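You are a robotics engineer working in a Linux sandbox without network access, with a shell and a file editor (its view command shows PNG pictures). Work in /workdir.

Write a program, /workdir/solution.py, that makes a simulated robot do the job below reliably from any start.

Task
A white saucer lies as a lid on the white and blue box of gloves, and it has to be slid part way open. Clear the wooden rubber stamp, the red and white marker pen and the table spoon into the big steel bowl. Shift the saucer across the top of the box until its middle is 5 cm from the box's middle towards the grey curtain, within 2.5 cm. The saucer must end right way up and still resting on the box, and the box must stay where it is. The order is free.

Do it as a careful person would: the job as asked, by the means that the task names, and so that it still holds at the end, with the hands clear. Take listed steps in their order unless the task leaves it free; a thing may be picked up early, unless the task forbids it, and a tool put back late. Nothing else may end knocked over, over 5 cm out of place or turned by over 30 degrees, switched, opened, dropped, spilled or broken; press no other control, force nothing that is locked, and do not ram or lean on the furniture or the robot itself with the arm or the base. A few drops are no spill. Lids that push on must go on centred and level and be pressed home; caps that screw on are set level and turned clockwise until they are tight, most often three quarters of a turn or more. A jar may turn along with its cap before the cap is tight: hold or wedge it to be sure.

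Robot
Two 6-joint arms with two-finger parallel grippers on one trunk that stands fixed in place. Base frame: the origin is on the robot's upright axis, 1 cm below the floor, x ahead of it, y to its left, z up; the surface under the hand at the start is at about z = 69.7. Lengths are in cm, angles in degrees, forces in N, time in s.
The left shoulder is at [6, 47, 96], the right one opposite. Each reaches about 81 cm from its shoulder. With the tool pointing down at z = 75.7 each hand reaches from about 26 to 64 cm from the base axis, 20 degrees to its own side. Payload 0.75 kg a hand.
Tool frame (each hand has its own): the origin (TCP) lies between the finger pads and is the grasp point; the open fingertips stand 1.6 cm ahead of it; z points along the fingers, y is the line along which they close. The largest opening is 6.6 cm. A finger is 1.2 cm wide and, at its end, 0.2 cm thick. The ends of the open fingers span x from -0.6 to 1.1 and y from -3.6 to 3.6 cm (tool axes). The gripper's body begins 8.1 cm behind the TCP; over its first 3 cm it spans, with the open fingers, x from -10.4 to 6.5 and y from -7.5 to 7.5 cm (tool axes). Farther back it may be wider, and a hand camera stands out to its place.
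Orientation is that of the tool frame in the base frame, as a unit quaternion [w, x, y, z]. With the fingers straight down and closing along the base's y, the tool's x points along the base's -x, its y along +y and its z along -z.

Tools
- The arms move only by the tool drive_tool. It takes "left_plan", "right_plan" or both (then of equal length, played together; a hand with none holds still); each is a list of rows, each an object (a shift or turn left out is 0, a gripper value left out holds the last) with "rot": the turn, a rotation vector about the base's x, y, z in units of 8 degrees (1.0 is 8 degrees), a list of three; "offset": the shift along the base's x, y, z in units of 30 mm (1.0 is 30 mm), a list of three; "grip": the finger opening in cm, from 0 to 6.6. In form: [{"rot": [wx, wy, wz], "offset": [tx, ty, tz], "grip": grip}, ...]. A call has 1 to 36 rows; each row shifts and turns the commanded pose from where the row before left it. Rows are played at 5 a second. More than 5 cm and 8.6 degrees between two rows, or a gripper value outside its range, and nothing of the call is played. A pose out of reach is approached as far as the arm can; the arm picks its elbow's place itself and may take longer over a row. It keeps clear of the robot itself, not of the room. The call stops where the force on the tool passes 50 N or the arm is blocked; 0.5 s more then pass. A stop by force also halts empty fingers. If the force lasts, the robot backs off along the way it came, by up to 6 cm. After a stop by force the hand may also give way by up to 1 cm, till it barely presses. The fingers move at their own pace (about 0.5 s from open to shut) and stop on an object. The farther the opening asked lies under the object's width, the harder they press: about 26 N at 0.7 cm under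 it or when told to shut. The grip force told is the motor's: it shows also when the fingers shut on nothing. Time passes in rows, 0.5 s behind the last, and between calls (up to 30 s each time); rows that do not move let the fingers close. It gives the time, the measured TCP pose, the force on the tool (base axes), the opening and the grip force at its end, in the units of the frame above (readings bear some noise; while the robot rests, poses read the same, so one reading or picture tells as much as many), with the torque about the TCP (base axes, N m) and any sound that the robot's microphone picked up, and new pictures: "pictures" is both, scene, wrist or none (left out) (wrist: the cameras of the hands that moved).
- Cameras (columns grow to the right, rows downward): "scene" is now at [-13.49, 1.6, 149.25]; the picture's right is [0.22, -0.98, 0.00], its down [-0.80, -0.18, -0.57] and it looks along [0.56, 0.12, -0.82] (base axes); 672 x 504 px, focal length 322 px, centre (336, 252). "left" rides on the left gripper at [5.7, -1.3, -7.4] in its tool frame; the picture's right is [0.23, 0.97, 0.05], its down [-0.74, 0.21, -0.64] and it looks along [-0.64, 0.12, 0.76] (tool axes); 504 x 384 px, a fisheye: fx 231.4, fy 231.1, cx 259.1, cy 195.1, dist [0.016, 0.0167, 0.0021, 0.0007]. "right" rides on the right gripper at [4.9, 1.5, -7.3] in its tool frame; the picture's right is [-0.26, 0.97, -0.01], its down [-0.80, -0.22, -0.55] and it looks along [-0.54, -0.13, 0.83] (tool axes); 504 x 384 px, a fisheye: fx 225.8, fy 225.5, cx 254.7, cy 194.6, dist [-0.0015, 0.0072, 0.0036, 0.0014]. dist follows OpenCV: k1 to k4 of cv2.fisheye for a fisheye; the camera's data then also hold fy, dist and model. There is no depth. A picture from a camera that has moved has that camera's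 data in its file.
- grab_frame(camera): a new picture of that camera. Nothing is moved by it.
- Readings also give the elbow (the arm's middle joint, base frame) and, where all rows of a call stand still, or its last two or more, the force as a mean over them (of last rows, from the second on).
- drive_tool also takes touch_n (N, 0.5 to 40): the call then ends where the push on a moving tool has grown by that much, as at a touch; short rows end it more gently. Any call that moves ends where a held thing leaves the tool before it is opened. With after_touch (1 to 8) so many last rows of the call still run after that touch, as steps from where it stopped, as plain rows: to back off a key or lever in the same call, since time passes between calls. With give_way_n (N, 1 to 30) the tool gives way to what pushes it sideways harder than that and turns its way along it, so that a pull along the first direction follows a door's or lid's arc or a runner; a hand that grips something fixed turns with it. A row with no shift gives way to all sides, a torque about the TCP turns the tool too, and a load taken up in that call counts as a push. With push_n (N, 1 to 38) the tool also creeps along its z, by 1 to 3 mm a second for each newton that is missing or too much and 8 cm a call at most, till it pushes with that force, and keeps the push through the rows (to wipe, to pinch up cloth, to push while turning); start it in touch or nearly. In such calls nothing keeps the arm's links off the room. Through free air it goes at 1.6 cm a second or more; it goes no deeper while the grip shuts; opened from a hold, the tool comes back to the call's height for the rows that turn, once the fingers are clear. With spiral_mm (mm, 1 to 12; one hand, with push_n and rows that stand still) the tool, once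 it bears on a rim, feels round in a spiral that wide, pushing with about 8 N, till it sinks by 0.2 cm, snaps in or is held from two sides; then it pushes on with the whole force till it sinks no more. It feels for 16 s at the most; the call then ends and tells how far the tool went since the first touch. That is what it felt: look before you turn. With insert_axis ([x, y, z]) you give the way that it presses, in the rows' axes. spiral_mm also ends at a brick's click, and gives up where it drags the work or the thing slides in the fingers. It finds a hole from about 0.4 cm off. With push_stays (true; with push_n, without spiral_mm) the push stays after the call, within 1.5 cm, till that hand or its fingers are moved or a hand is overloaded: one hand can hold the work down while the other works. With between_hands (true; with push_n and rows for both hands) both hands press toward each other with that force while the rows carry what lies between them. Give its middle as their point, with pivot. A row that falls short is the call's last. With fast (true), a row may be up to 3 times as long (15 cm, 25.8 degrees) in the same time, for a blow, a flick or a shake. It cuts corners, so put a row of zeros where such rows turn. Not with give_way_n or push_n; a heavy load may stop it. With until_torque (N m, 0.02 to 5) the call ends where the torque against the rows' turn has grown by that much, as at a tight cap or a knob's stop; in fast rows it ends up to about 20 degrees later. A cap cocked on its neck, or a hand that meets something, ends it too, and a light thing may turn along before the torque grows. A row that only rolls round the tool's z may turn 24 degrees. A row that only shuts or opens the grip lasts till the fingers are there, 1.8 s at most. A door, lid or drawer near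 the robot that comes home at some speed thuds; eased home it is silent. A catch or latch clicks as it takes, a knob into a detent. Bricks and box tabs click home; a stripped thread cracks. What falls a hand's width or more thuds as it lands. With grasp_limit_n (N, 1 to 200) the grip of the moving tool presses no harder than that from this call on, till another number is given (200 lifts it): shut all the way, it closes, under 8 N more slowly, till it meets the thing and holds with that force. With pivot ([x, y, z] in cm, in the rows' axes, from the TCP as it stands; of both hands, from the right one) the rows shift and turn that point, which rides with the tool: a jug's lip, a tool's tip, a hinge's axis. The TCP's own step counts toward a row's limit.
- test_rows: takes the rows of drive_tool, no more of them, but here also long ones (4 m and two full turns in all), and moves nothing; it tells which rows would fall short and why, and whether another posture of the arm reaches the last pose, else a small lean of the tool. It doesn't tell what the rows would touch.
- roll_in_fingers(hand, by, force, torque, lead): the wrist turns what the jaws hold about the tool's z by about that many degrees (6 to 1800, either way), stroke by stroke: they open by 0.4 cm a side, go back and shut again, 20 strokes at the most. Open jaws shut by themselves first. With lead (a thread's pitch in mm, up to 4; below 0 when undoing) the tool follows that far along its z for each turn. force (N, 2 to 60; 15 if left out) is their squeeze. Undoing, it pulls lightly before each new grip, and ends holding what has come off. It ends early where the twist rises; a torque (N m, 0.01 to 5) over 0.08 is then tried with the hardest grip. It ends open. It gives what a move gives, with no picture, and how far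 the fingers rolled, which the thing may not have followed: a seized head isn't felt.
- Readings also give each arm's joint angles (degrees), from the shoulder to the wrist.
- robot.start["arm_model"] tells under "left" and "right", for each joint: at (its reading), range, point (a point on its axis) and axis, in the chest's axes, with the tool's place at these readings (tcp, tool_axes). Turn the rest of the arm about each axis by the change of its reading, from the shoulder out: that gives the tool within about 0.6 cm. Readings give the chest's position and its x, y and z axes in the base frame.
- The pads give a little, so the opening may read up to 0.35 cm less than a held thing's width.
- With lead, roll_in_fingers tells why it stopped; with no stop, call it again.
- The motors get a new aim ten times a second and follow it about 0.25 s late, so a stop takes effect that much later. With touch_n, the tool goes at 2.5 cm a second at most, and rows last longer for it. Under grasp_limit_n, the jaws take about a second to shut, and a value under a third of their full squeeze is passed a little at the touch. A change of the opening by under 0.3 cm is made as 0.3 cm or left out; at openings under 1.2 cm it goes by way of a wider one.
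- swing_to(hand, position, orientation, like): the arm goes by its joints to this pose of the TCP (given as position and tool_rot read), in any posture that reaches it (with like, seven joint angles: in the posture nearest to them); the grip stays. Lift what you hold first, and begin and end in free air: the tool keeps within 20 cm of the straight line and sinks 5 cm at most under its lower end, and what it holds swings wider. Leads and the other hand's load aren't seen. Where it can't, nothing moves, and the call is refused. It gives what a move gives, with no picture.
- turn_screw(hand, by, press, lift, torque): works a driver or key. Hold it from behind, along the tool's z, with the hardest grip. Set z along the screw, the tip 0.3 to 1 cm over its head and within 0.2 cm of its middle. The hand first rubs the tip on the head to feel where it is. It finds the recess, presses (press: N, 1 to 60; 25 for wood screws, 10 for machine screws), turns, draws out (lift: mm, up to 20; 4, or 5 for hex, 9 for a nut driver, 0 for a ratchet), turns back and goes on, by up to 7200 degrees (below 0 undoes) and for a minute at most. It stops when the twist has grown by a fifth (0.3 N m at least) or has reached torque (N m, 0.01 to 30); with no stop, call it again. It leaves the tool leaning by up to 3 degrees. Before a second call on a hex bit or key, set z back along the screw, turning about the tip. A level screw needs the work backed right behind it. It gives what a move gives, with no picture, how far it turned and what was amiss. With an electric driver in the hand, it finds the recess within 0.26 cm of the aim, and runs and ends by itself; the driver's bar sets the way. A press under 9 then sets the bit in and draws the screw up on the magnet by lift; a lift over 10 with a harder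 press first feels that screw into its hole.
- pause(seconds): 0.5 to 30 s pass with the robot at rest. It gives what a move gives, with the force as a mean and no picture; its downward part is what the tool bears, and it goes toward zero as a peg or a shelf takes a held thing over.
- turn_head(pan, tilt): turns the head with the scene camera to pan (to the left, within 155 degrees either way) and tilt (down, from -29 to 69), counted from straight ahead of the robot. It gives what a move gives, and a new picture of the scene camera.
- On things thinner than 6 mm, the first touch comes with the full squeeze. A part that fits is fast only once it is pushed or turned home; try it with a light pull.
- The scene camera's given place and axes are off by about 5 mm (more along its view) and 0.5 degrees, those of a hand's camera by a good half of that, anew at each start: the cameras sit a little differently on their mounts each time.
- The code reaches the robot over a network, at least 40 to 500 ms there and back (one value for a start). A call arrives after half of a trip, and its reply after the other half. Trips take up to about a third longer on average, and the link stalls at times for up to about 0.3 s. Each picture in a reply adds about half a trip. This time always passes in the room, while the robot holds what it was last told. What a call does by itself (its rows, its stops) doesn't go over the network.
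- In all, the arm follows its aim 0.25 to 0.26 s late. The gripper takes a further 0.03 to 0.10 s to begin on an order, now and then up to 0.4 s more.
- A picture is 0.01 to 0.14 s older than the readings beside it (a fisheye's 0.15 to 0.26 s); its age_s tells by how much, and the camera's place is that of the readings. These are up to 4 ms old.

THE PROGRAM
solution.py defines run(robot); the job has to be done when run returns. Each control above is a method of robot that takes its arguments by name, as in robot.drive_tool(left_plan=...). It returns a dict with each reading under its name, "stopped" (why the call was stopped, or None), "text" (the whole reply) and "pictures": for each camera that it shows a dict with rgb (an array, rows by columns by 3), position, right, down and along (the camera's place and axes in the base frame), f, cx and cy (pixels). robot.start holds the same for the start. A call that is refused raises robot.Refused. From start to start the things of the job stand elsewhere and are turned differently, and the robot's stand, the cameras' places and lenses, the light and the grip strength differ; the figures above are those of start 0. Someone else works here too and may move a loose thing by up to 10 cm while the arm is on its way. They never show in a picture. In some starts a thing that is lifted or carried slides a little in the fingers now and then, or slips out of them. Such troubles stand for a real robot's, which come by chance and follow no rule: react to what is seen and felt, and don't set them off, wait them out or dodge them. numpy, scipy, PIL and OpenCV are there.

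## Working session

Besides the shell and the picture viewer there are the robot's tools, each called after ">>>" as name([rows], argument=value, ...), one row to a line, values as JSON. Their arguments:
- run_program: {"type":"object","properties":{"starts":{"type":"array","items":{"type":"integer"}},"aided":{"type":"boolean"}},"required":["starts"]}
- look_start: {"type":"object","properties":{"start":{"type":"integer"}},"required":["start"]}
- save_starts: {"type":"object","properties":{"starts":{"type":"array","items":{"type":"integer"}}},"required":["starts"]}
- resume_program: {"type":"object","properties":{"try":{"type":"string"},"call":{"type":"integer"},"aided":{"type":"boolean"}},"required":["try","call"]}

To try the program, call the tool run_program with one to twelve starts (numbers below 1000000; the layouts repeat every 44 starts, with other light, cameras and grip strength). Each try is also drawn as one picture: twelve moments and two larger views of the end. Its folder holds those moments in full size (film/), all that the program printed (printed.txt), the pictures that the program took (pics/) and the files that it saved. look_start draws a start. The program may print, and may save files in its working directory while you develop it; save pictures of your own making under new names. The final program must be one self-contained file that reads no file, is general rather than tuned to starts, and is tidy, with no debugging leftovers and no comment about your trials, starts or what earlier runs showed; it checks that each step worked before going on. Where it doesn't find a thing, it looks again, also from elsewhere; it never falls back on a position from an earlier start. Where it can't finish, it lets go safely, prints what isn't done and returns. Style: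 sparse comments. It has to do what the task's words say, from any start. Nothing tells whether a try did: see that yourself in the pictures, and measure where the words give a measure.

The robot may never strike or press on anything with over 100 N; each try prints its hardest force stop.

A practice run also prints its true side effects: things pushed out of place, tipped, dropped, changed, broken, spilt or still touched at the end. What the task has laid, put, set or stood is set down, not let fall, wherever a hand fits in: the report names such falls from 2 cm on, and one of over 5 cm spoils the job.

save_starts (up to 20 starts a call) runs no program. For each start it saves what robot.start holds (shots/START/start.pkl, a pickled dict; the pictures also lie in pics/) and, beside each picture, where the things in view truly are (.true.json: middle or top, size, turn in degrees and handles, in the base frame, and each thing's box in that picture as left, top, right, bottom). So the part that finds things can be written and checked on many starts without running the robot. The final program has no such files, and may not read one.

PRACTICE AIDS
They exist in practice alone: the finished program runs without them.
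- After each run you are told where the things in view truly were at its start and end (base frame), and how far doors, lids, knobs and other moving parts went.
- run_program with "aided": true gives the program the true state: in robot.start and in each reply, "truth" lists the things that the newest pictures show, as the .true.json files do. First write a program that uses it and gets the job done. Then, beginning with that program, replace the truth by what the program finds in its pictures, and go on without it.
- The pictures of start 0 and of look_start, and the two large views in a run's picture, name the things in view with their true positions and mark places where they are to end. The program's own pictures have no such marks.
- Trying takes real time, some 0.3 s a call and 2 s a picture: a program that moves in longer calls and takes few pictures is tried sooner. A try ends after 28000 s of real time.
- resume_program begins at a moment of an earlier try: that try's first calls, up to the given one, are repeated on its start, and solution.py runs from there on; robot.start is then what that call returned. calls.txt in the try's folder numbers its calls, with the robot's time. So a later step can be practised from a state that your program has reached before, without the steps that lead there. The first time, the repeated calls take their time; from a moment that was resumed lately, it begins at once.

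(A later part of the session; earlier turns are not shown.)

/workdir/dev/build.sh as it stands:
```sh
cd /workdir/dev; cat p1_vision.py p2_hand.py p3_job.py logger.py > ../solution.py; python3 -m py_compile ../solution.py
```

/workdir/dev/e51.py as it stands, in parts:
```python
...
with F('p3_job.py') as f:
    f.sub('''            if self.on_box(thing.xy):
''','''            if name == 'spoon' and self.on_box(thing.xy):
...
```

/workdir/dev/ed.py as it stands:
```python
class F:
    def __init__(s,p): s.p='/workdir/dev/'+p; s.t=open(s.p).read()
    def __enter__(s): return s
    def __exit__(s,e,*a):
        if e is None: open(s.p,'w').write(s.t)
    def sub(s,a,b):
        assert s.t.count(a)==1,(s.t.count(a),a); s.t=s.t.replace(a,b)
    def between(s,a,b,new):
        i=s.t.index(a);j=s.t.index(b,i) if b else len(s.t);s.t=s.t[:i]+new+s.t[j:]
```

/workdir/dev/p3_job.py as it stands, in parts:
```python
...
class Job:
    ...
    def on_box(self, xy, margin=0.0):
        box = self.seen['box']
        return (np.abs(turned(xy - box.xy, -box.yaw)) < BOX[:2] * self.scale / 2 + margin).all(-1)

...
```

```bash
cd /workdir/dev && sed -n 500,680p p3_job.py
```

```text
                + 0.5 * (thing.model == 'spoon') * reverse + 0.02 * lack(-np.abs(hand.roll(poses)), -143))

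    def model_load(self, hand, thing, choice, pose):
        body, axes = self.gripped(thing, choice), tool_axes(pose)
        hand.load = np.c_[(body[:, :3] - pose[:3]) @ axes + TIP, body[:, 3]]
        hand.load_up = axes[2]

    def grasp_choice(self, hand, name, thing, along=None, lean=None):
        how = HANDLING[thing.model]
        alongs, leans = how.along if along is None else [along], (-38, 38) if lean is None else [lean]
        skew = 45 if not how.height and thing.z < self.table + 1 else 0
        return optimum(lambda c: self.grasp_cost(hand, name, thing, c),
                       (alongs[0], -180, leans[0], -30, -skew), (alongs[-1], 180, leans[-1], 30, skew))

    def grasp_and_onward(self, hand, name, **fixed):
        """A choice, its cost, and that of putting the load down afterwards."""
        thing = self.seen[name]
        choice, cost = self.grasp_choice(hand, name, thing, **fixed)
        if cost > HOPELESS:
            return choice, np.inf, np.inf
        self.model_load(hand, thing, choice, self.grasp_pose(thing, choice))
        _, onward = self.plan_delivery(hand, name, choice)
        return choice, cost, onward if onward < HOPELESS or hand is self.placer else np.inf

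    def plan_grasp(self, name):
        """Choose a hand and a grasp, with a view to where the load can go from there."""
        plans = []
        for hand in (self.left, self.right):
            ways = [self.grasp_and_onward(hand, name)]
            if hand is self.placer and norm(self.seen['bowl'].xy - hand.shoulder[:2]) > REACH + 2:
                # Only a leaning hand reaches a far bowl, and the grasp may have to share that lean.
                ways += [self.grasp_and_onward(hand, name, lean=lean) for lean in (-22, -14, 14, 22, 30, 38)]
            elif name != 'stamp' and hand is not self.placer and ways[0][2] > POOR:
                alongs = HANDLING[self.seen[name].model].along
                ways += [self.grasp_and_onward(hand, name, along=along, lean=0) for along in alongs]
            note('grasps', hand.side[0], np.array([way[1:] for way in ways]).round(1).tolist())
            choice, cost, onward = min(ways, key=lambda way: way[1] + 0.5 * way[2])
            handing_over = 0 if hand is self.placer else 2.2 + 0.5 * onward
            plans.append((cost + handing_over + self.reluctance[hand], hand, choice))
        cost, hand, choice = min(plans, key=lambda plan: plan[0])
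        note('plan', name, hand.side[0], choice.round(1), cost)
        if cost == np.inf:
            raise NoWay('no hand has room to take it')
        self.reluctance[hand] += 1 if hand is self.placer else 5
        return hand, choice

    def aim(self, hand, name, choice):
        """Bring the open fingers over a thing by the hand's camera; tell whether it still lay as planned."""
        thing = self.seen[name]
        grasp = self.grasp_pose(thing, choice)
        self.approach(hand, backed(grasp, 13), grasp)
        view = hand.view()
        found = view.find(thing, self.scale, 3.5, 20)
        note('far', found)
        if found.match < CLEAR or (name in self.astray and found.match < CERTAIN):
            found = self.search(view, name, thing.xy, 13) or found
            if found.match < (SURE - 0.1 if thing.match > CLEAR else SURE):
                raise Trouble('it is no longer there')
            moved = norm(found.xy - thing.xy) > 3.5 or abs(wrap(found.yaw - thing.yaw)) > 20
            if moved and found.score < CLEAR:
                raise Trouble('it is no longer there')
            if moved or (found.model, found.z) != (thing.model, thing.z):
                self.seen[name] = found
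                return None
            found.yaw = thing.yaw + wrap(found.yaw - thing.yaw)
        least = min(SURE, found.match - 0.1)
        hovers = (4.8 if HANDLING[found.model].height else 3.6 + 3.3 * abs(heading(choice[3])[1])) + np.arange(7)
        rooms = [self.finger_room(backed(self.grasp_pose(found, choice), h), OPEN, (name,)) for h in hovers]
        hover = hovers[np.minimum(rooms, 1.2).argmax()]
        for _ in range(4):
            grasp = self.grasp_pose(found, choice)
            hand.settle(backed(grasp, hover), 0.5)
            last, found = found, hand.view().find(found, self.scale, 2.4, 10, stretch=0.075)
            note('near', found, hand.tip, hover)
            if found.match < least:
                raise Trouble('it is no longer there')
            off = np.abs(turned(found.xy - last.xy, -grasp[3]))
            if off[0] < 1.5 and off[1] < 0.8 and abs(found.yaw - last.yaw) < 6:
                break
        return found, hover

    def pick(self, name):
        for _ in range(3):
            hand, choice = self.plan_grasp(name)
            aimed = self.aim(hand, name, choice)
            if aimed:
                break
        else:
            raise Trouble('it does not stay in one place')
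        thing, hover = aimed
        self.seen[name] = thing
        grasp = self.grasp_pose(thing, choice)
        hand.grip(self.grasp_opening(thing, choice))
        hand.settle(backed(grasp, hover - 0.7), 0.25)
        hand.settle(backed(grasp, 1.9))
        if HANDLING[thing.model].height:
            hand.settle(grasp, 0.25)
        else:
            hand.lower(backed(grasp, -2))
            above = hand.tip[2] - grasp[2]
            note('down', above, hand.tip - grasp[:3], grasp)
            if above > 1.0:
                raise Trouble('the fingers met something on the way down')
            thing = replace(thing, z=thing.z + above)
            if name == 'spoon' and self.on_box(thing.xy):
                hand.unweight()  # fingers that bear on the box drag it as they close
        hand.grip(0)
        note('grip', hand.opening, hand.reading('finger_force'), hand.tip - grasp[:3])
        width = HANDLING[thing.model].width * self.scale
        if name != 'spoon' and hand.opening < 0.65 * width:
            hand.grip(self.grasp_opening(thing, choice))
            raise Trouble('the fingers have no firm hold of it')
        self.model_load(hand, thing, choice, hand.pose)
        hand.held_width = width
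        hand.check_hold()
        del self.seen[name]
        self.lift(hand)
        note('lifted', hand.opening)
        if hand.opening < SHUT:
            hand.nudge(10 * UP[:3], pace=1.5)
            if self.scene().find(thing, self.scale, 3, 50).match > CLEAR:
                hand.held_width = None
                raise Trouble('the fingers missed it')
        return hand, choice

    def lift(self, hand):
        """Raise the load, drawing it out from under whatever hangs over it."""
        def cost(shifts):
            aside = hand.pose + np.pad(shifts, ((0, 0), (0, 4)))
            levels = [hand.within_reach(aside + rise * UP) for rise in (5, 8, 11)]
            return 0.1 * norm(shifts) ** 2 + sum(self.crowding(hand, poses) + 3 * lack(self.load_room(hand, poses), 1.5)
                                                 for poses in levels)

        shift, _ = optimum(cost, (-8, -8), (8, 8), 400)
        note('lift', shift)
        hand.nudge(np.r_[shift, 5], pace=1.0)

    # ------------------------------------------------------------ putting down

    def resting(self, hand, poses, floor):
        """The poses at the height at which the load meets a floor, given as a function of xy."""
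        points = placed(poses, hand.load[:, :3])
        rise = floor(points[..., :2]) + hand.load[:, 3] - points[..., 2]
        return poses + UP * rise.max(-1)[..., None]

    def tilting(self, hand, poses):
        """A cost for how far the load leans from the way it lay; a tall one may lean least."""
        up = np.degrees(tool_axes(poses)[:, 2] - hand.load_up)
        return (norm(up) / 3) ** 2 if hand.load_is_tall else (up[:, 0] / 15) ** 2 + (up[:, 1] / 14) ** 2

    def let_go(self, hand):
        """Open a little, draw the fingers out, and open them fully above everything low."""
        hand.held_width = None
        gaps = 0.4, 0.8, 1.2, RELEASE_GAP, RELEASE_GAP
        hand.drive([{'grip': float(min(OPEN, hand.opening + gap))} for gap in gaps])
        hand.follow(backed(hand.pose, 6), pace=1.0)
        hand.nudge(UP[:3] * max(0, self.table + BOWL_H[-1] * self.scale + 4 - hand.tip[2]))
        hand.grip(OPEN)

    def sunk(self, hand, poses):
        """A lying load swivels in the fingers until they meet the table themselves."""
        return poses if hand.load_is_tall else poses - UP * (poses[..., 2:3] - self.table - 0.5).clip(0)

    def table_spot(self, hand, skip=()):
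        """A pose, and its cost, that sets the load on free table within reach of the hand near the bowl."""
        def pose(c):
            poses = posed(self.from_table(c[..., :2]), 0, *np.moveaxis(c[..., 2:], -1, 0))
            return self.resting(hand, poses, lambda xy: self.table)

        def cost(c):
            poses = self.sunk(hand, pose(c))
            retakes = []
            for turn in (0, 180):
                retake = self.placer.within_reach(poses * [1, 1, 1, 1, 0, 0] + [0, 0, 0, turn, 0, 0], 1.0)
                retakes.append(self.awkwardness(self.placer, retake) + (norm(retake[:, 4:]) / 10) ** 2)
            edge = self.table_room(placed(poses, hand.load[:, :3])[..., :2]).min(-1)
            room = np.minimum(self.descent_room(hand, poses, skip), self.finger_room(poses + 3 * UP, OPEN, skip) + 1)
            return (self.awkwardness(hand, poses) + np.min(retakes, 0) + 6 * lack(room, 3) + 0.08 * lack(room, 7)
                    + 4 * lack(edge, 3.5) + 0.03 * lack(edge, 10) + 4 * self.tilting(hand, poses)
                    + 1e-5 * (hand.roll(poses) - hand.roll(hand.pose)) ** 2)
```

```bash
cd /workdir/dev && cat p2_hand.py
```

```text
# ---------------------------------------------------------------- the hands
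# A pose is (x, y, z, yaw, lean_x, lean_y): the point between the fingertips, the heading
# of a rod that the fingers would hold, and the way (in degrees) that the wrist leans.

TIP = np.array([0.3, 0.0, 1.6])
WRIST = np.array([0.0, 0.0, -20.0])
UPPER_ARM, FOREARM = 30.58, 30.0
REACH, LIFT_END, SWING_END, PITCH_END = 59.1, 70.2, 70.0, 14.0
# Each joint trails its command by PLAY degrees either way, around a middle that lies SAG lower.
PLAY = np.array([0.12, 1.2, 0.45, 0.15, 0.3, 0.15])
SAG = np.array([0, 1.4, 0.35, 0, 0, 0])
LIFT = np.array([0, 1, 0, 0, 0, 0])
OPEN, EDGE_ON, SHUT = 6.6, 0.1, 0.05
DOWN = np.diag([-1.0, 1.0, -1.0])
UP = np.array([0, 0, 1.0, 0, 0, 0])
RESTS = np.array([[27, 42, 111, 0, 0, 0], [12, 82, 111, 80, 0, 0], [42, 21, 111, -35, 0, 0.0]])  # of the left hand


class Trouble(Exception):
    """A step did not work out."""


class NoWay(Trouble):
    """A step cannot work as things stand."""


def tool_axes(poses):
    poses = np.asarray(poses, float)
    zero = 0 * poses[..., 3]
    lean = Rotation.from_rotvec(np.stack([-poses[..., 5], poses[..., 4], zero], -1), degrees=True)
    yaw = Rotation.from_rotvec(np.stack([zero, zero, poses[..., 3]], -1), degrees=True)
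    return (lean * yaw).as_matrix() @ DOWN


def placed(poses, points):
    """Points of the tool frame in the base frame."""
    return poses[..., None, :3] + (np.atleast_2d(points) - TIP) @ np.swapaxes(tool_axes(poses), -1, -2)


def backed(poses, distance):
    return np.concatenate([poses[..., :3] - distance * tool_axes(poses)[..., 2], poses[..., 3:]], -1)


def finger(opening, side):
    """Points on the edges of one wedge-shaped finger, in the tool frame."""
    points = [(x, y, 1.6 - up) for up in (0, 0.8, 1.6, 2.6, 4.0, 5.8)
              for x in (0.9 + 0.28 * up, 0.3, -0.3 - 0.26 * up) for y in (0.08 * up, 0.2 + 0.39 * up)]
    points += [(x, y, z) for x, z in ((3.2, -4.6), (3.2, -6), (-2.2, -6.5)) for y in (0.5, 2.5)]
    return (points + np.multiply.outer(opening, [[0, 0.5, 0]])) * [1, side, 1]


def skin(centres, radii):
    return (centres[:, None] + np.multiply.outer(radii, np.r_[np.eye(3), -np.eye(3)])).reshape(-1, 3)


def euler(order, angles):
    return Rotation.from_euler(order, angles, degrees=True)


class Hand:
    def __init__(self, job, side):
        self.job, self.side = job, side
        start = job.reply
        self.shoulder = np.array(start['chest position']) + start['arm_model'][side]['point'][1]
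        self.outward = np.sign(self.shoulder[1])
        self.rest = None
        self.lead = np.zeros(6)
        self.held_width = None
        self.load = None  # the held thing as balls (x, y, z, radius) in the tool frame
        self.load_up = None  # the vertical in the tool frame as it was taken
        self.mount_errors = []

    def reading(self, name):
        return self.job.reply[f'{self.side}_{name}']

    @property
    def opening(self):
        return self.reading('opening')

    @property
    def push(self):
        return self.reading('contact_force')[2]

    @property
    def axes(self):
        return Rotation.from_quat(np.roll(self.reading('tool_rot'), -1)).as_matrix()

    @property
    def tip(self):
        return self.reading('position') + self.axes @ TIP

    @property
    def pose(self):
        up = -self.axes[:, 2]
        lean = np.degrees(np.arccos(min(up[2], 1))) * up[:2] / (norm(up[:2]) + 1e-9)
        level = DOWN @ tool_axes(np.r_[0, 0, 0, 0, lean]).T @ self.axes
        return self.unwound(np.r_[self.tip, bearing(-level[:, 0]), lean])

    @property
    def at_rest(self):
        return norm(self.pose - self.rest) < 8

    @property
    def load_is_tall(self):
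        return np.ptp(self.load[:, :3] @ self.load_up) > 4 and np.ptp(self.load[:, :3], axis=0).max() < 9

    def roll(self, poses):
        return wrap(poses[..., 3] - bearing((poses[..., :2] - self.shoulder[:2]).T))

    def unwound(self, poses):
        """The same poses with the yaw in the range that the wrist can turn through."""
        poses = np.array(poses, float)
        poses[..., 3] = bearing((poses[..., :2] - self.shoulder[:2]).T) + self.roll(poses)
        return poses

    def arm(self, poses):
        """The wrist's distance from the shoulder, and the arm's swing, lift and bend."""
        out = placed(poses, WRIST)[..., 0, :] - self.shoulder
        bend = np.arccos(np.clip((norm(out) ** 2 - UPPER_ARM ** 2 - FOREARM ** 2) / (2 * UPPER_ARM * FOREARM), -1, 1))
        lift = np.arccos(out[..., 2] / norm(out)) - np.arctan2(np.sin(bend), UPPER_ARM / FOREARM + np.cos(bend))
        return norm(out), bearing(out.T), np.degrees(lift), np.degrees(bend)

    def overreach(self, poses):
        """By about how many cm the wrist is too far out for the arm, and too far across for the trunk."""
        stretch, swing, lift, _ = self.arm(poses)
        return np.maximum(stretch - REACH, (lift - LIFT_END) / 3), -self.outward * swing - SWING_END

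    def shortfall(self, poses):
        """By how many cm the poses lie lower than the shoulder lets the hand go."""
        out = placed(poses, WRIST)[..., 0, :] - self.shoulder
        up, forward = UPPER_ARM * heading(LIFT_END - 0.3)
        return (up - np.sqrt((FOREARM ** 2 - (norm(out[..., :2]) - forward) ** 2).clip(0)) - out[..., 2]).clip(0)

    def within_reach(self, poses, margin=0):
        """The same poses, leaning as far as the arm's limits demand, short of straightening the wrist."""
        poses = np.array(poses, float)
        home = self.shoulder[:2] - poses[..., :2]
        home /= norm(home)[..., None]
        for _ in range(12):
            _, _, lift, bend = self.arm(poses)
            spare = np.maximum(180 - lift - bend - (poses[..., 4:] * home).sum(-1) - PITCH_END, -6) / 3
            out, across = np.clip(np.add(self.overreach(poses), margin), 0, 2)[..., None]
            poses[..., 4:] += 2 * (home * np.minimum(out, spare[..., None]) + [1, 0] * across)
        return poses

    def joints(self, poses):
        _, swing, lift, bend = self.arm(poses)
        wrist = euler('ZY', np.stack([swing, lift + bend], -1)).inv() * Rotation.from_matrix(tool_axes(poses))
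        return np.concatenate([np.stack([swing, lift, bend], -1), wrist.as_euler('ZYZ', degrees=True)], -1)

    def links(self, joints):
        """The elbow, the wrist and the tool's turn for rows of joint angles."""
        forearm = euler('ZY', np.c_[joints[:, 0], joints[:, 1] + joints[:, 2]])
        elbow = self.shoulder + euler('ZY', joints[:, :2]).apply([0, 0, UPPER_ARM])
        return elbow, elbow + forearm.apply([0, 0, FOREARM]), forearm * euler('ZYZ', joints[:, 3:])

    def path(self, goals, pace):
        poses = [self.pose]
        for goal in self.unwound(goals):
            change = goal - poses[-1]
            steps = max(1, norm(change[:3]) / pace, (abs(change[3]) + norm(change[4:])) / 6)
            poses += list(np.linspace(poses[-1], goal, int(np.ceil(steps)) + 1)[1:])
        return np.r_[poses[:1], self.within_reach(poses[1:])]

    def rows(self, aims):
        while True:
            _, wrist, turn = self.links(np.minimum(aims - SAG, np.where(LIFT, LIFT_END, np.inf)))
            shifts = np.diff(wrist - turn.apply(WRIST), axis=0)
            turns = (turn[1:] * turn[:-1].inv()).as_rotvec(degrees=True)
            wide = np.flatnonzero((norm(shifts) > 4.5) | (norm(turns) > 8))
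            if not len(wide):
                return [{'offset': (s / 3).tolist(), 'rot': (t / 8).tolist()} for s, t in zip(shifts, turns)]
            aims = np.insert(aims, wide + 1, (aims[wide] + aims[wide + 1]) / 2, 0)

    def aims(self, goals, pace):
        """Joint commands for a path, which take up each joint's play as it reverses."""
        joints = self.joints(self.path(goals, pace))
        aims = [joints[0] + self.lead]
        for here, there in zip(joints, joints[1:]):
            last, self.lead = self.lead, np.clip(self.lead + 8 / pace * (there - here), -PLAY, PLAY)
            if np.abs(self.lead - last).max() > 1.5:
                aims.append(here + self.lead)
            aims.append(there + self.lead)
        return np.array(aims)

    def drive(self, rows):
        for first in range(0, len(rows), 36):
            self.job.reply = self.job.robot.drive_tool(**{f'{self.side}_plan': rows[first:first + 36]})
            stopped = self.job.reply['stopped']
            if stopped:
                self.lead = np.zeros(6)
            self.check_hold(stopped)
            if stopped:
                raise Trouble('the arm was stopped')

    def follow(self, *goals, pace=2.5):
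        aims = self.aims(goals, pace)
        self.drive(self.rows(aims))
        note('moved', self.pose - self.unwound(goals[-1]))
        if norm(self.tip - goals[-1][:3]) > 4 or (self.tip[2] - goals[-1][2] > 0.8 and self.push > 18):
            self.lead = np.zeros(6)
            self.drive(self.rows(np.r_[aims[-1:], self.joints(self.pose[None])]))
            raise Trouble('something is in the way')

    def make_way(self, pan):
        """Go to rest out of the head camera's line of sight."""
        ahead, outward, inward = RESTS * [1, self.outward, 1, self.outward, 1, 1]
        self.rest = inward if self.outward * pan > 55 else outward if self.outward * pan > 25 else ahead
        if not self.at_rest:
            self.follow(self.pose + UP * max(0, ahead[2] - self.pose[2]), ahead, self.rest)

    def nudge(self, shift, pace=2.5):
        self.follow(self.pose + np.r_[shift, 0, 0, 0], pace=pace)

    def settle(self, goal, within=0.15):
        for _ in range(4):
            self.follow(goal, pace=1.2)
            if norm((goal[:3] - self.tip) * [1, 1, 0.4]) < within:
                break

    def lower(self, end, yields=lambda: False):
        """Step down towards the end, easing off if something yields or comes to bear the hand; tell if it bore."""
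        aims, pushes, stalls = self.aims([end], 0.35), [max(self.push, 5)], 0
        for step in range(1, len(aims)):
            height = self.tip[2]
            self.drive(self.rows(aims[step - 1:step + 1]))
            stalls = stalls + 1 if height - self.tip[2] < 0.12 else 0
            note('step', height - self.tip[2], self.push)
            if stalls == 3 or stalls * (self.push - np.median(pushes)) > 6:
                break
            if yields():
                self.nudge(0.5 * UP[:3], pace=0.35)
                return False
            pushes.append(self.push)
        if stalls:
            slack = self.lead * LIFT
            self.lead = self.lead - slack
            self.drive(self.rows(np.array([aims[step], aims[step - stalls] - slack])))
            note('eased', self.tip[2] - height, self.push)
        return stalls > 0

    def unweight(self):
        """Take up the shoulder's play until the hand just begins to rise."""
        height, slack = self.tip[2], PLAY * LIFT / 5
        while self.tip[2] < height + 0.04 and (self.lead + PLAY) @ LIFT > 0.1:
            aim = self.joints(self.pose[None])[0] + self.lead
            self.lead = self.lead - slack
            self.drive(self.rows(np.array([aim, aim - slack])))
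            note('unweight', self.tip[2] - height, self.push)

    def grip(self, opening):
        self.drive([{'grip': float(np.clip(opening, 0, OPEN))}, {}])

    def check_hold(self, stopped=None):
        if not self.held_width or self.opening > 0.45 * self.held_width:
            return
        if stopped or self.held_width > 1:
            self.held_width = None
            raise Trouble('it is not in the fingers')
        if self.held_width > EDGE_ON:
            # A flat handle rolls onto its edge, either way, and the fingertips may then meet below it.
            self.held_width = EDGE_ON
            rolled = [euler('X', angle).apply(self.load[:, :3] - TIP / 2) + TIP / 2 for angle in (-90, 90)]
            self.load = np.c_[np.concatenate(rolled), np.tile(self.load[:, 3], 2)]

    def view(self):
        picture = self.job.robot.grab_frame(camera=self.side)['pictures'][self.side]
        if self.opening > OPEN - 0.2 and len(self.mount_errors) < 5:
            self.check_mount(picture)
        error = np.median(self.mount_errors, axis=0) if self.mount_errors else np.zeros(3)
        view = View(picture, -self.axes @ error)
        for side in (-1, 1):
            view.hide(self.reading('position') + finger(self.opening - 0.2, side) @ self.axes.T)
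        if self.held_width:
            view.hide(self.reading('position') + skin(self.load[:, :3], self.load[:, 3] + 0.3) @ self.axes.T)
        view.shown = cv2.erode(view.shown, np.ones((7, 7)))
        return view

    def check_mount(self, picture):
        """Measure how far the fingertips appear from where the camera's data put them."""
        into = DOWN @ self.axes.T
        local = dict(picture, position=into @ (picture['position'] - self.tip),
                     **{axis: into @ picture[axis] for axis in ('right', 'down', 'along')})
        tips = best_of(View(local).scan('fingertips', np.zeros(2), 0.7, 0.03, [(z, 1, 0) for z in span(0.8, 0.08)]))
        if tips.score > 0.7:
            self.mount_errors.append(DOWN @ np.r_[tips.xy, tips.z])
```

```bash
cd /workdir/dev && cat p1_vision.py; cat ev.py; cat logger.py
```

```text
"""Clear the stamp, marker and spoon into the steel bowl, then slide the saucer part way open."""
from dataclasses import dataclass, replace
from functools import partial

import cv2
import numpy as np
from scipy.spatial.transform import Rotation

# Nominal sizes in cm; their common scale and the table's height are measured at run time.
FLOOR, TABLE_H = 1.0, 67.6
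BOX = np.array([20.5, 11.6, 6.3])
SAUCER_R, SAUCER_H = 6.2, 1.65
BOWL_R = np.array([5.2, 7.0, 9.0, 10.7, 12.45])
BOWL_H = np.array([0.4, 1.7, 4.0, 7.0, 11.8])
TUB_FOOT_R, TUB_R, TUB_H = 9.5, 12.3, 23.0
KNOB_R, KNOB_H = 1.45, 5.95
PROPPED, PROPPED_H = {'spoon, handle up': -35, 'spoon, handle down': 33}, 5.0  # leaning on the box: pitch, middle

EDGE_BINS = 12
UNSEEN = np.float32(0.4)
CLOTH, SOLID, RED, WOOD, WHITE, METAL = range(EDGE_BINS, EDGE_BINS + 6)


def heading(deg):
    return np.array([np.cos(np.radians(deg)), np.sin(np.radians(deg))])


def bearing(v):
    return np.degrees(np.arctan2(v[1], v[0]))


def turned(xy, deg):
    c, s = heading(deg)
    return np.asarray(xy, float) @ np.array([[c, s], [-s, c]])


def wrap(deg, period=360):
    return (deg + period / 2) % period - period / 2


def norm(v):
    return np.linalg.norm(v, axis=-1)


def ramp(v, low, high):
    return np.clip((v - low) / (high - low), 0, 1)


def span(reach, step):
    n = int(round(reach / step))
    return np.arange(-n, n + 1) * step


# ---------------------------------------------------------------- how the things look
# A model is a table of rows (x, y, z, weight, cue); the cue is a colour class or,
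# below EDGE_BINS, the direction of an edge's normal.

def patch(xy, z, cue, weight):
    xy = np.asarray(xy, float)
    one = np.ones(len(xy))
    return np.c_[xy, z * one, weight / len(xy) * one, cue * one]


def outline(xy, z, weight):
    along = np.gradient(np.asarray(xy, float), axis=0)
    return patch(xy, z, (bearing(along.T) + 90) % 180 / 180 * EDGE_BINS % EDGE_BINS, weight)


def oval(rx, n, x=0.0, ry=None, arc=(0, 360)):
    a = arc[0] + (np.arange(n) + 0.5) / n * (arc[1] - arc[0])
    return heading(a).T * [rx, ry or rx] + [x, 0]


def line(a, b, n):
    return np.linspace(a, b, n)


def mirrored(xy):
    return np.r_[xy, xy * [1, -1]]


def frame(a, b, n):
    return np.r_[mirrored(line((-a, b), (a, b), n)), line((a, -b), (a, b), n), line((-a, -b), (-a, b), n)]


def sides(xy, z, weight):
    return np.r_[outline(xy, z, weight / 2), outline(xy * [1, -1], z, weight / 2)]


def propped(rows, pitch):
    """The spoon's rows with one end on the table and the other raised."""
    x, z = turned(rows[:, [0, 2]] - [0, 0.8], pitch).T
    return np.c_[x, rows[:, 1], z + PROPPED_H, rows[:, 3:]]


def box_model():
    """As seen from the robot, with the near end face in view."""
    a, b, h = BOX / [2, 2, 1]
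    side, near, far = line((-a, b), (a, b), 14), line((-a, 1 - b), (-a, b - 1), 8), line((a, -b), (a, b), 8)
    return np.r_[sides(side, h, 0.25), outline(near, h, 0.15), outline(near, 0, 0.1), outline(far, h, 0.1),
                 patch(frame(a - 0.6, b - 0.6, 7), h, SOLID, 0.1), patch(near + [0.8, 0], h, WHITE, 0.05),
                 patch(near, 1.2, SOLID, 0.08), patch(near - [0.8, 0], 0, CLOTH, 0.07),
                 patch(np.r_[mirrored(side + [0, 1]), far + [1, 0]], h, CLOTH, 0.1)]


def marker_model():
    z = 0.85
    cap, body = line((2.3, 0.4), (6, 0.4), 5), line((-5.1, 0.35), (1.3, 0.35), 6)
    return np.r_[patch(mirrored(cap), z, RED, 0.3), patch([(-6.05, -0.25), (-6.05, 0.25)], z, RED, 0.15),
                 patch(mirrored(body), z, WHITE, 0.15), patch(mirrored(cap + [0, 0.85]), z, RED, -0.2),
                 sides(cap + [0, 0.45], z, 0.14), sides(body + [0, 0.45], z, 0.1),
                 sides(line((-6.2, 0.7), (-5.8, 0.7), 2), z, 0.06),
                 np.concatenate([outline([(x, -0.3), (x, 0.3)], z, 0.025) for x in (-6.45, -5.6, 1.8, 6.45)])]


def spoon_model():
    x = np.linspace(-8.3, 2.5, 13)
    half = np.interp(x, [-8.3, -5, 0], [0.55, 0.43, 0.27])
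    z = np.interp(x, [-9, -5, -1, 2.5], [0.1, 0.45, 1.1, 1.6])
    return np.r_[sides(np.c_[x, half], z, 0.35), outline(oval(2.87, 16, 6.05, 1.8, (-160, 160)), 1.05, 0.27),
                 outline(oval(0.5, 3, -8.5, arc=(110, 250)), z[0], 0.05),
                 patch(np.c_[x, 0 * x], z, METAL, 0.17), patch(oval(2.0, 10, 6.05, 1.1), 1.05, METAL, 0.18),
                 patch(oval(3.7, 10, 6.05, 2.6, (-130, 130)), 1.05, METAL, -0.15),
                 patch(np.r_[mirrored(np.c_[x, half + 0.8][::2]), [(-9.9, 0)]], 0.7, METAL, -0.15)]


def stamp_model():
    return np.r_[outline(oval(KNOB_R, 16), KNOB_H, 0.25), patch(oval(KNOB_R - 0.4, 8), KNOB_H, WOOD, 0.35),
                 patch(oval(KNOB_R + 0.6, 10), KNOB_H, WOOD, -0.25),
                 sides(line((-2.5, 1.4), (2.5, 1.4), 6), 1.8, 0.15),
                 outline(line((2.85, -1), (2.85, 1), 3), 1.8, 0.05),
                 outline(line((-2.85, -1), (-2.85, 1), 3), 1.8, 0.05),
                 patch(frame(2.4, 1.0, 3), 1.8, WOOD, 0.35), patch(frame(3.7, 2.2, 4), 1.5, WOOD, -0.25)]


def fallen_stamp_model():
    z, knob = 1.45, 2.25
    block = frame(0.45, 2.4, 4) - [2.6, 0]
    beside = mirrored(np.array([(-0.7, 2.3), (-2.6, 3.7), (-4.7, 1), (-4.7, 2.5), (0, 1.8)]))
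    return np.r_[outline(oval(KNOB_R, 10, knob, arc=(-130, 130)), z, 0.2),
                 outline(line((-3.6, -2.5), (-3.6, 2.5), 5), z, 0.1), sides(line((-3.3, 2.9), (-2.1, 2.9), 2), z, 0.08),
                 patch(oval(KNOB_R - 0.4, 8, knob), z, WOOD, 0.25), patch(block, z, WOOD, 0.3),
                 patch(line((-1.5, 0), (0.5, 0), 3), z, WOOD, 0.12),
                 patch(np.r_[oval(KNOB_R + 0.6, 8, knob, arc=(-120, 120)), beside], z, WOOD, -0.5)]


def tub_model():
    wall = [patch(oval(TUB_FOOT_R - 1 + (TUB_R - TUB_FOOT_R) * k, 14), TUB_H * k, SOLID, 0.12)
            for k in (0.05, 0.3, 0.6)]
    return np.r_[outline(oval(TUB_FOOT_R, 20, arc=(70, 250)), 0.3, 0.3), outline(oval(TUB_R, 30), TUB_H, 0.2),
                 np.concatenate(wall), patch(oval(TUB_FOOT_R + 1.2, 12, arc=(90, 220)), 0, CLOTH, 0.14)]


def bowl_model():
    r, h = BOWL_R[-1], BOWL_H[-1]
    return np.r_[outline(oval(r, 60), h, 0.6), patch(oval(r - 1, 30), h, SOLID, 0.25),
                 patch(oval(r + 1, 30), h, CLOTH, 0.15), outline(oval(BOWL_R[0], 20), BOWL_H[0], 0.1)]


def saucer_model():
    return np.r_[outline(oval(SAUCER_R, 48), SAUCER_H, 0.7), patch(oval(SAUCER_R - 0.7, 24), SAUCER_H, WHITE, 0.3)]


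def fingertips_model():
    return np.r_[sides(line((-0.5, 3.3), (0.1, 3.3), 6), 0, 0.5), sides(line((-0.55, 3.45), (-0.25, 4.3), 6), 0, 0.5)]


MODELS = {
    'box': box_model(), 'saucer': saucer_model(), 'tub': tub_model(), 'fingertips': fingertips_model(),
    'marker': marker_model(), 'spoon': spoon_model(), 'stamp': stamp_model(), 'fallen stamp': fallen_stamp_model(),
    'bowl': bowl_model(), 'bowl floor': outline(oval(BOWL_R[0], 40), BOWL_H[0], 1.0),
    **{form: propped(spoon_model(), pitch) for form, pitch in PROPPED.items()},
}


@dataclass
class Sighting:
    model: str
    xy: np.ndarray
    z: float  # of the surface that it rests on
    yaw: float = 0.0
    score: float = 0.0
    match: float = 0.0  # the score's share of what the part in view could reach

    def points(self, local):
        return np.c_[self.xy + turned(local[:, :2], self.yaw), self.z + local[:, 2]]


def greenness(rgb):
    r, g, b = np.log(rgb + 2).transpose(2, 0, 1)
    return (g - 0.7 * r - 0.3 * b) * ramp(g - b, -0.1, 0.0) * ramp(g - r, 0.0, 0.08)


class View:
    """One picture, in which models are looked for on level planes."""

    def __init__(self, picture, shift=0.0):
        self.lens = picture
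        self.position = np.asarray(picture['position'], float) + shift
        self.axes = np.array([picture['right'], picture['down'], picture['along']], float).T
        self.rgb = cv2.GaussianBlur(np.asarray(picture['rgb'], np.float32), (0, 0), 0.6)
        self.shown = np.ones(self.rgb.shape[:2], np.float32)
        darkest, brightest = self.rgb.min(2), self.rgb.max(2)
        pale = self.rgb[(darkest > 0.7 * brightest) & (darkest > 90) & (brightest < 250)]
        if len(pale) > 200:
            self.rgb /= np.median(pale / pale.mean(1, keepdims=True), axis=0)
        green = greenness(self.rgb)[brightest > 20]
        self.cloth_green = np.median(green[green > 0.12]) if (green > 0.12).sum() > 500 else 0.35

    def project(self, points):
        lens = self.lens
        c = (np.asarray(points) - self.position) @ self.axes
        if 'dist' in lens:
            r = norm(c[..., :2]) + 1e-9
            angle = np.arctan2(r, c[..., 2])
            gain = angle * np.polyval([*lens['dist'][::-1], 1], angle ** 2) / r
        else:
            gain = 1 / np.maximum(c[..., 2], 1e-3)
        pixels = c[..., :2] * gain[..., None] * [lens['f'], lens.get('fy', lens['f'])]
        return (pixels + [lens['cx'], lens['cy']]).astype(np.float32)

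    def brightness(self, points):
        """On a logarithmic scale; NaN outside the picture."""
        return np.log(cv2.remap(self.rgb[..., 1], self.project(points), None, cv2.INTER_LINEAR, borderValue=np.nan) + 6)

    def hide(self, points):
        hull = cv2.convexHull(np.round(self.project(points)).astype(np.int32))
        cv2.fillConvexPoly(self.shown, hull, 0)

    def cues(self, low, size, z, cell, slack):
        """Edge and colour maps of a level plane, indexed [cue, x, y]."""
        x, y = np.meshgrid(*(low[i] + cell * np.arange(size[i]) for i in (0, 1)), indexing='ij')
        pixels = self.project(np.stack([x, y, np.full_like(x, z)], -1))
        rgb = cv2.remap(self.rgb, pixels, None, cv2.INTER_LINEAR, borderMode=cv2.BORDER_REPLICATE)
        shown = cv2.remap(self.shown, pixels, None, cv2.INTER_NEAREST)

        r, g, b = np.log(rgb + 6).transpose(2, 0, 1)
        cloth = ramp(greenness(rgb) / self.cloth_green, 0.3, 0.65)
        red = ramp(r - g - 0.4 * (g - b).clip(0), 0.25, 0.45)
        wood = ramp(r - b, 0.22, 0.4) * ramp(g - b, 0.03, 0.15) * ramp(r - g, -0.02, 0.06) * (1 - red)
        plain = (1 - cloth) * (1 - red) * (1 - wood)
        light = rgb.min(2)
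        light = light / max(np.percentile(light, 97), 100)
        slim = cv2.morphologyEx(cloth, cv2.MORPH_CLOSE, np.ones((int(4 / cell) | 1,) * 2))
        metal = plain * np.maximum(ramp(-light, -0.75, -0.5), slim)
        colours = [cloth, 1 - cloth, red, wood, plain * ramp(light, 0.45, 0.7), metal]

        pixel = (self.position[2] - z) / self.lens['f'] / cell
        sigma = max(0.7, 0.5 * pixel)
        smooth = cv2.GaussianBlur(np.sqrt(rgb + 10), (0, 0), sigma) * 100 * max(1.0, pixel)
        dy, dx = (cv2.Sobel(smooth, -1, i, 1 - i, scale=1 / 8) for i in (1, 0))
        best = np.hypot(dx, dy).argmax(2)[..., None]
        dx, dy = (np.take_along_axis(d, best, 2)[..., 0] for d in (dx, dy))
        edge = (cv2.Canny(dy.astype(np.int16), dx.astype(np.int16), 8, 22, L2gradient=True) > 0) & (shown > 0)
        normal = np.degrees(np.arctan2(dy, dx))
        edges = []
        for k in range(EDGE_BINS):
            fits = edge & (np.abs(wrap(normal - k * 180 / EDGE_BINS, 180)) < 18)
            far = cv2.distanceTransform((~fits).astype(np.uint8), cv2.DIST_L2, 5)
            edges.append(np.exp(-0.5 * (np.minimum(far, 100) * cell / slack) ** 2))
        colours = [cv2.GaussianBlur(c, (0, 0), 0.5 * slack / cell) for c in colours]
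        return np.where(shown > 0, edges + colours, UNSEEN).astype(np.float32)

    def scan(self, name, centre, reach, step, trials, allowed=None):
        """The best place of a model near centre for each trial (z, scale, yaw)."""
        model, eye = MODELS[name], self.position
        shifts = [span(r, step) for r in np.broadcast_to(reach, 2)]
        level = np.mean([z + scale * model[:, 2].mean() for z, scale, _ in trials])

        def spots(z, scale, yaw):
            xy = centre + turned(model[:, :2] * scale, yaw)
            zoom = (eye[2] - level) / (eye[2] - z - model[:, 2:3] * scale).clip(3)
            return [eye[i] + (xy[:, i:i + 1] + shifts[i] - eye[i]) * zoom for i in (0, 1)]

        places = [spots(*trial) for trial in trials]
        cell = min(step, 0.25)
        low = np.min([[p.min() for p in place] for place in places], 0) - 1
        high = np.max([[p.max() for p in place] for place in places], 0) + 1
        slack = max(step, 1.2 * (eye[2] - level) / self.lens['f'], 0.15)
        cues = self.cues(low, np.ceil((high - low) / cell).astype(int), level, cell, slack)
        grid = centre + np.stack(np.meshgrid(*shifts, indexing='ij'), -1)
        barred = 10.0 * ~allowed(grid) if allowed else 0
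        found = []
        for (z, _, yaw), place in zip(trials, places):
            cue = model[:, 4]
            cue = np.where(cue < EDGE_BINS, np.round(cue + yaw / 180 * EDGE_BINS) % EDGE_BINS, cue)
            rows, cols = (np.round((place[i] - low[i]) / cell).astype(int) for i in (0, 1))
            values = cues[cue.astype(int)[:, None, None], rows[:, :, None], cols[:, None, :]]
            score = np.tensordot(model[:, 3].astype(np.float32), values, 1) - barred
            i, j = np.unravel_index(score.argmax(), score.shape)
            weights = model[:, 3] * (values[:, i, j] != UNSEEN)
            match = weights @ values[:, i, j] / max(weights.clip(0).sum(), 0.5 * model[:, 3].clip(0).sum())
            found.append(Sighting(name, grid[i, j], z, yaw, score[i, j], match if score[i, j] > -5 else 0))
        return found

    def find(self, guess, scale, reach, turn=0, allowed=None, stretch=0):
        """Look for a model within reach (cm) and turn (degrees) of a guess: coarsely, then finely."""
        stages = (reach, 0.4, span(turn, 5), [0]), (0.8, 0.07, span(min(turn, 5), 1), span(stretch, 0.025))
        for reach, step, turns, growths in stages:
            trials = [(guess.z, scale * (1 + g), guess.yaw + t) for t in turns for g in growths]
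            guess = best_of(self.scan(guess.model, guess.xy, reach, step, trials, allowed))
        return guess


def best_of(sightings):
    return max(sightings, key=lambda s: s.score)
# compact event log: moves of things that are not in a hand, and key notes
import pickle,sys,glob,re,numpy as np
from tl import NM
def events(path,keep):
    L=pickle.load(open(path+'/log.pkl','rb'));n=0;last={};out=[];rd=L[0][2]
    for name,k,r in L:
        if name=='note':
            if r[0] in keep: out.append(f"{n} "+re.sub(r'\[ ','[',re.sub(' +',' ',' '.join(r)))[:keep[r[0]]])
            continue
        if name!='start': n+=1
        if 'left_position' in r: rd=r
        for t in r.get('truth',[]):
            if t['name'] in NM and 'centre' in t:
                nm=NM[t['name']];v=np.r_[t['centre'],t['tilt']/10*(nm!='marker')]
                held=nm in('stamp','marker','spoon') and any(rd[s+'_finger_force']>5 and rd[s+'_opening']>.1 and np.linalg.norm(v[:3]-rd[s+'_position'])<6.5 for s in('left','right'))
                if nm in last and np.abs(v-last[nm]).max()>(0.25 if nm=="box" else 0.6):
                    if not held and not (nm=='saucer' and any('way' in o for o in out) and t['tilt']<2): out.append(f"{n} *{nm} {np.round(v[:3]-last[nm][:3],1).tolist()} t{t['tilt']}".replace(', ',','))
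                    last[nm]=v
                if held or nm not in last: last[nm]=v
                if name=='start' and nm=='box': out.append(f"TRUE {t['size'][0]/20.5:.2f} {t['foot_top_z'][0]}")
    print('==',path.split('/')[-1],' | '.join(out))
K={'PRINT':80,'STOP':100,'SOUND':90,'way':30,'plan':13}
for a in sys.argv[1:]:
    for p in sorted(glob.glob('/workdir/runs/'+a),key=lambda p:int(p.split('start')[-1])): events(p,K)


import pickle
_LOG=[]
def _fmt(a):
    if isinstance(a,Sighting): return f'<{a.model} {a.xy[0]:.1f},{a.xy[1]:.1f} z{a.z:.1f} y{a.yaw:.0f} s{a.score:.2f} m{a.match:.2f}>'
    if isinstance(a,(float,np.floating)): return f'{a:.2f}'
    return str(a)
def note(*a):
    _LOG.append(('note',{},tuple(_fmt(x) for x in a)))
    n=sum(1 for l in _LOG if l[0] not in('note','start'))
    open('notes.txt','a').write(f'{n} '+' '.join(_fmt(x) for x in a)+'\n')
_print=print
def print(*a): note('PRINT',*a)
class Logged:
    def __init__(self, robot):
        self._r=robot; self.start=robot.start; self.Refused=robot.Refused; _LOG.append(('start',{},robot.start))
    def __getattr__(self,n):
        f=getattr(self._r,n)
        def g(**k):
            r=f(**k); _LOG.append((n,k,r))
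            for l in r['text'].split('\n'):
                if 'sound' in l or 'heard' in l: note('SOUND',l)
            if r['stopped'] and 'as much as was asked' not in r['stopped']: note('STOP',r['stopped'])
            return r
        return g
_run=run
DROPS=False
def _drops(L):
    # development only: let each thing fall once after its first lift
    done=set();pick=Job.pick
    def dropping(self,name):
        hand,c=pick(self,name)
        if name not in done:
            done.add(name);note('PRINT','DROP')
            w=hand.held_width;hand.held_width=None
            hand.drive([{'grip':w+0.6},{},{},{}]);hand.held_width=w;hand.grip(0)
            if hand.held_width: note('PRINT','still held',hand.opening)
        return hand,c
    Job.pick=dropping
PROP=False
def _prop(L):
    # development only: leave the spoon leaning on the box, and do nothing but clear it
    done=[];pick=Job.pick
    def propping(self,name):
        yaw=self.seen[name].yaw;hand,c=pick(self,name)
        if not done:
            done.append(1);note('PRINT','DROP');rg=np.random.default_rng(int(L.start['pictures']['scene']['rgb'].sum()))
            d=heading(yaw)*rg.uniform(6.5,8)*rg.choice([-1,1]);p=hand.pose;p[:2]+=d;hand.follow(p);p[2]-=4;hand.follow(p)
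            w=hand.held_width;hand.held_width=None
            hand.drive([{'grip':w+1.6},{},{},{}]);raise Trouble('it is not in the fingers')
        return hand,c
    Job.pick=propping
    job=Job(L);job.persist('survey',job.survey,3);job.reluctance={job.left:0,job.right:0}
    print(job.persist('spoon',lambda:job.carry('spoon'),7))
def run(robot):
    np.set_printoptions(precision=2,suppress=True,linewidth=200)
    L=Logged(robot)
    if DROPS: _drops(L)
    try: (_prop if PROP else _run)(L)
    finally: pickle.dump(_LOG,open('log.pkl','wb'))
```

```bash
cd /workdir/dev && cp p3_job.py p3_job_039.py && python3 - <<'E'
from ed import F
with F('p3_job.py') as f:
    f.sub("if name == 'spoon' and self.on_box(thing.xy):","if self.on_box(thing.xy):")
E
grep -n "unweight" -B1 p3_job.py; sh build.sh; tail -3 ../solution.py
```

```text
604-            if self.on_box(thing.xy):
605:                hand.unweight()  # fingers that bear on the box drag it as they close
    if DROPS: _drops(L)
    try: (_prop if PROP else _run)(L)
    finally: pickle.dump(_LOG,open('log.pkl','wb'))
```

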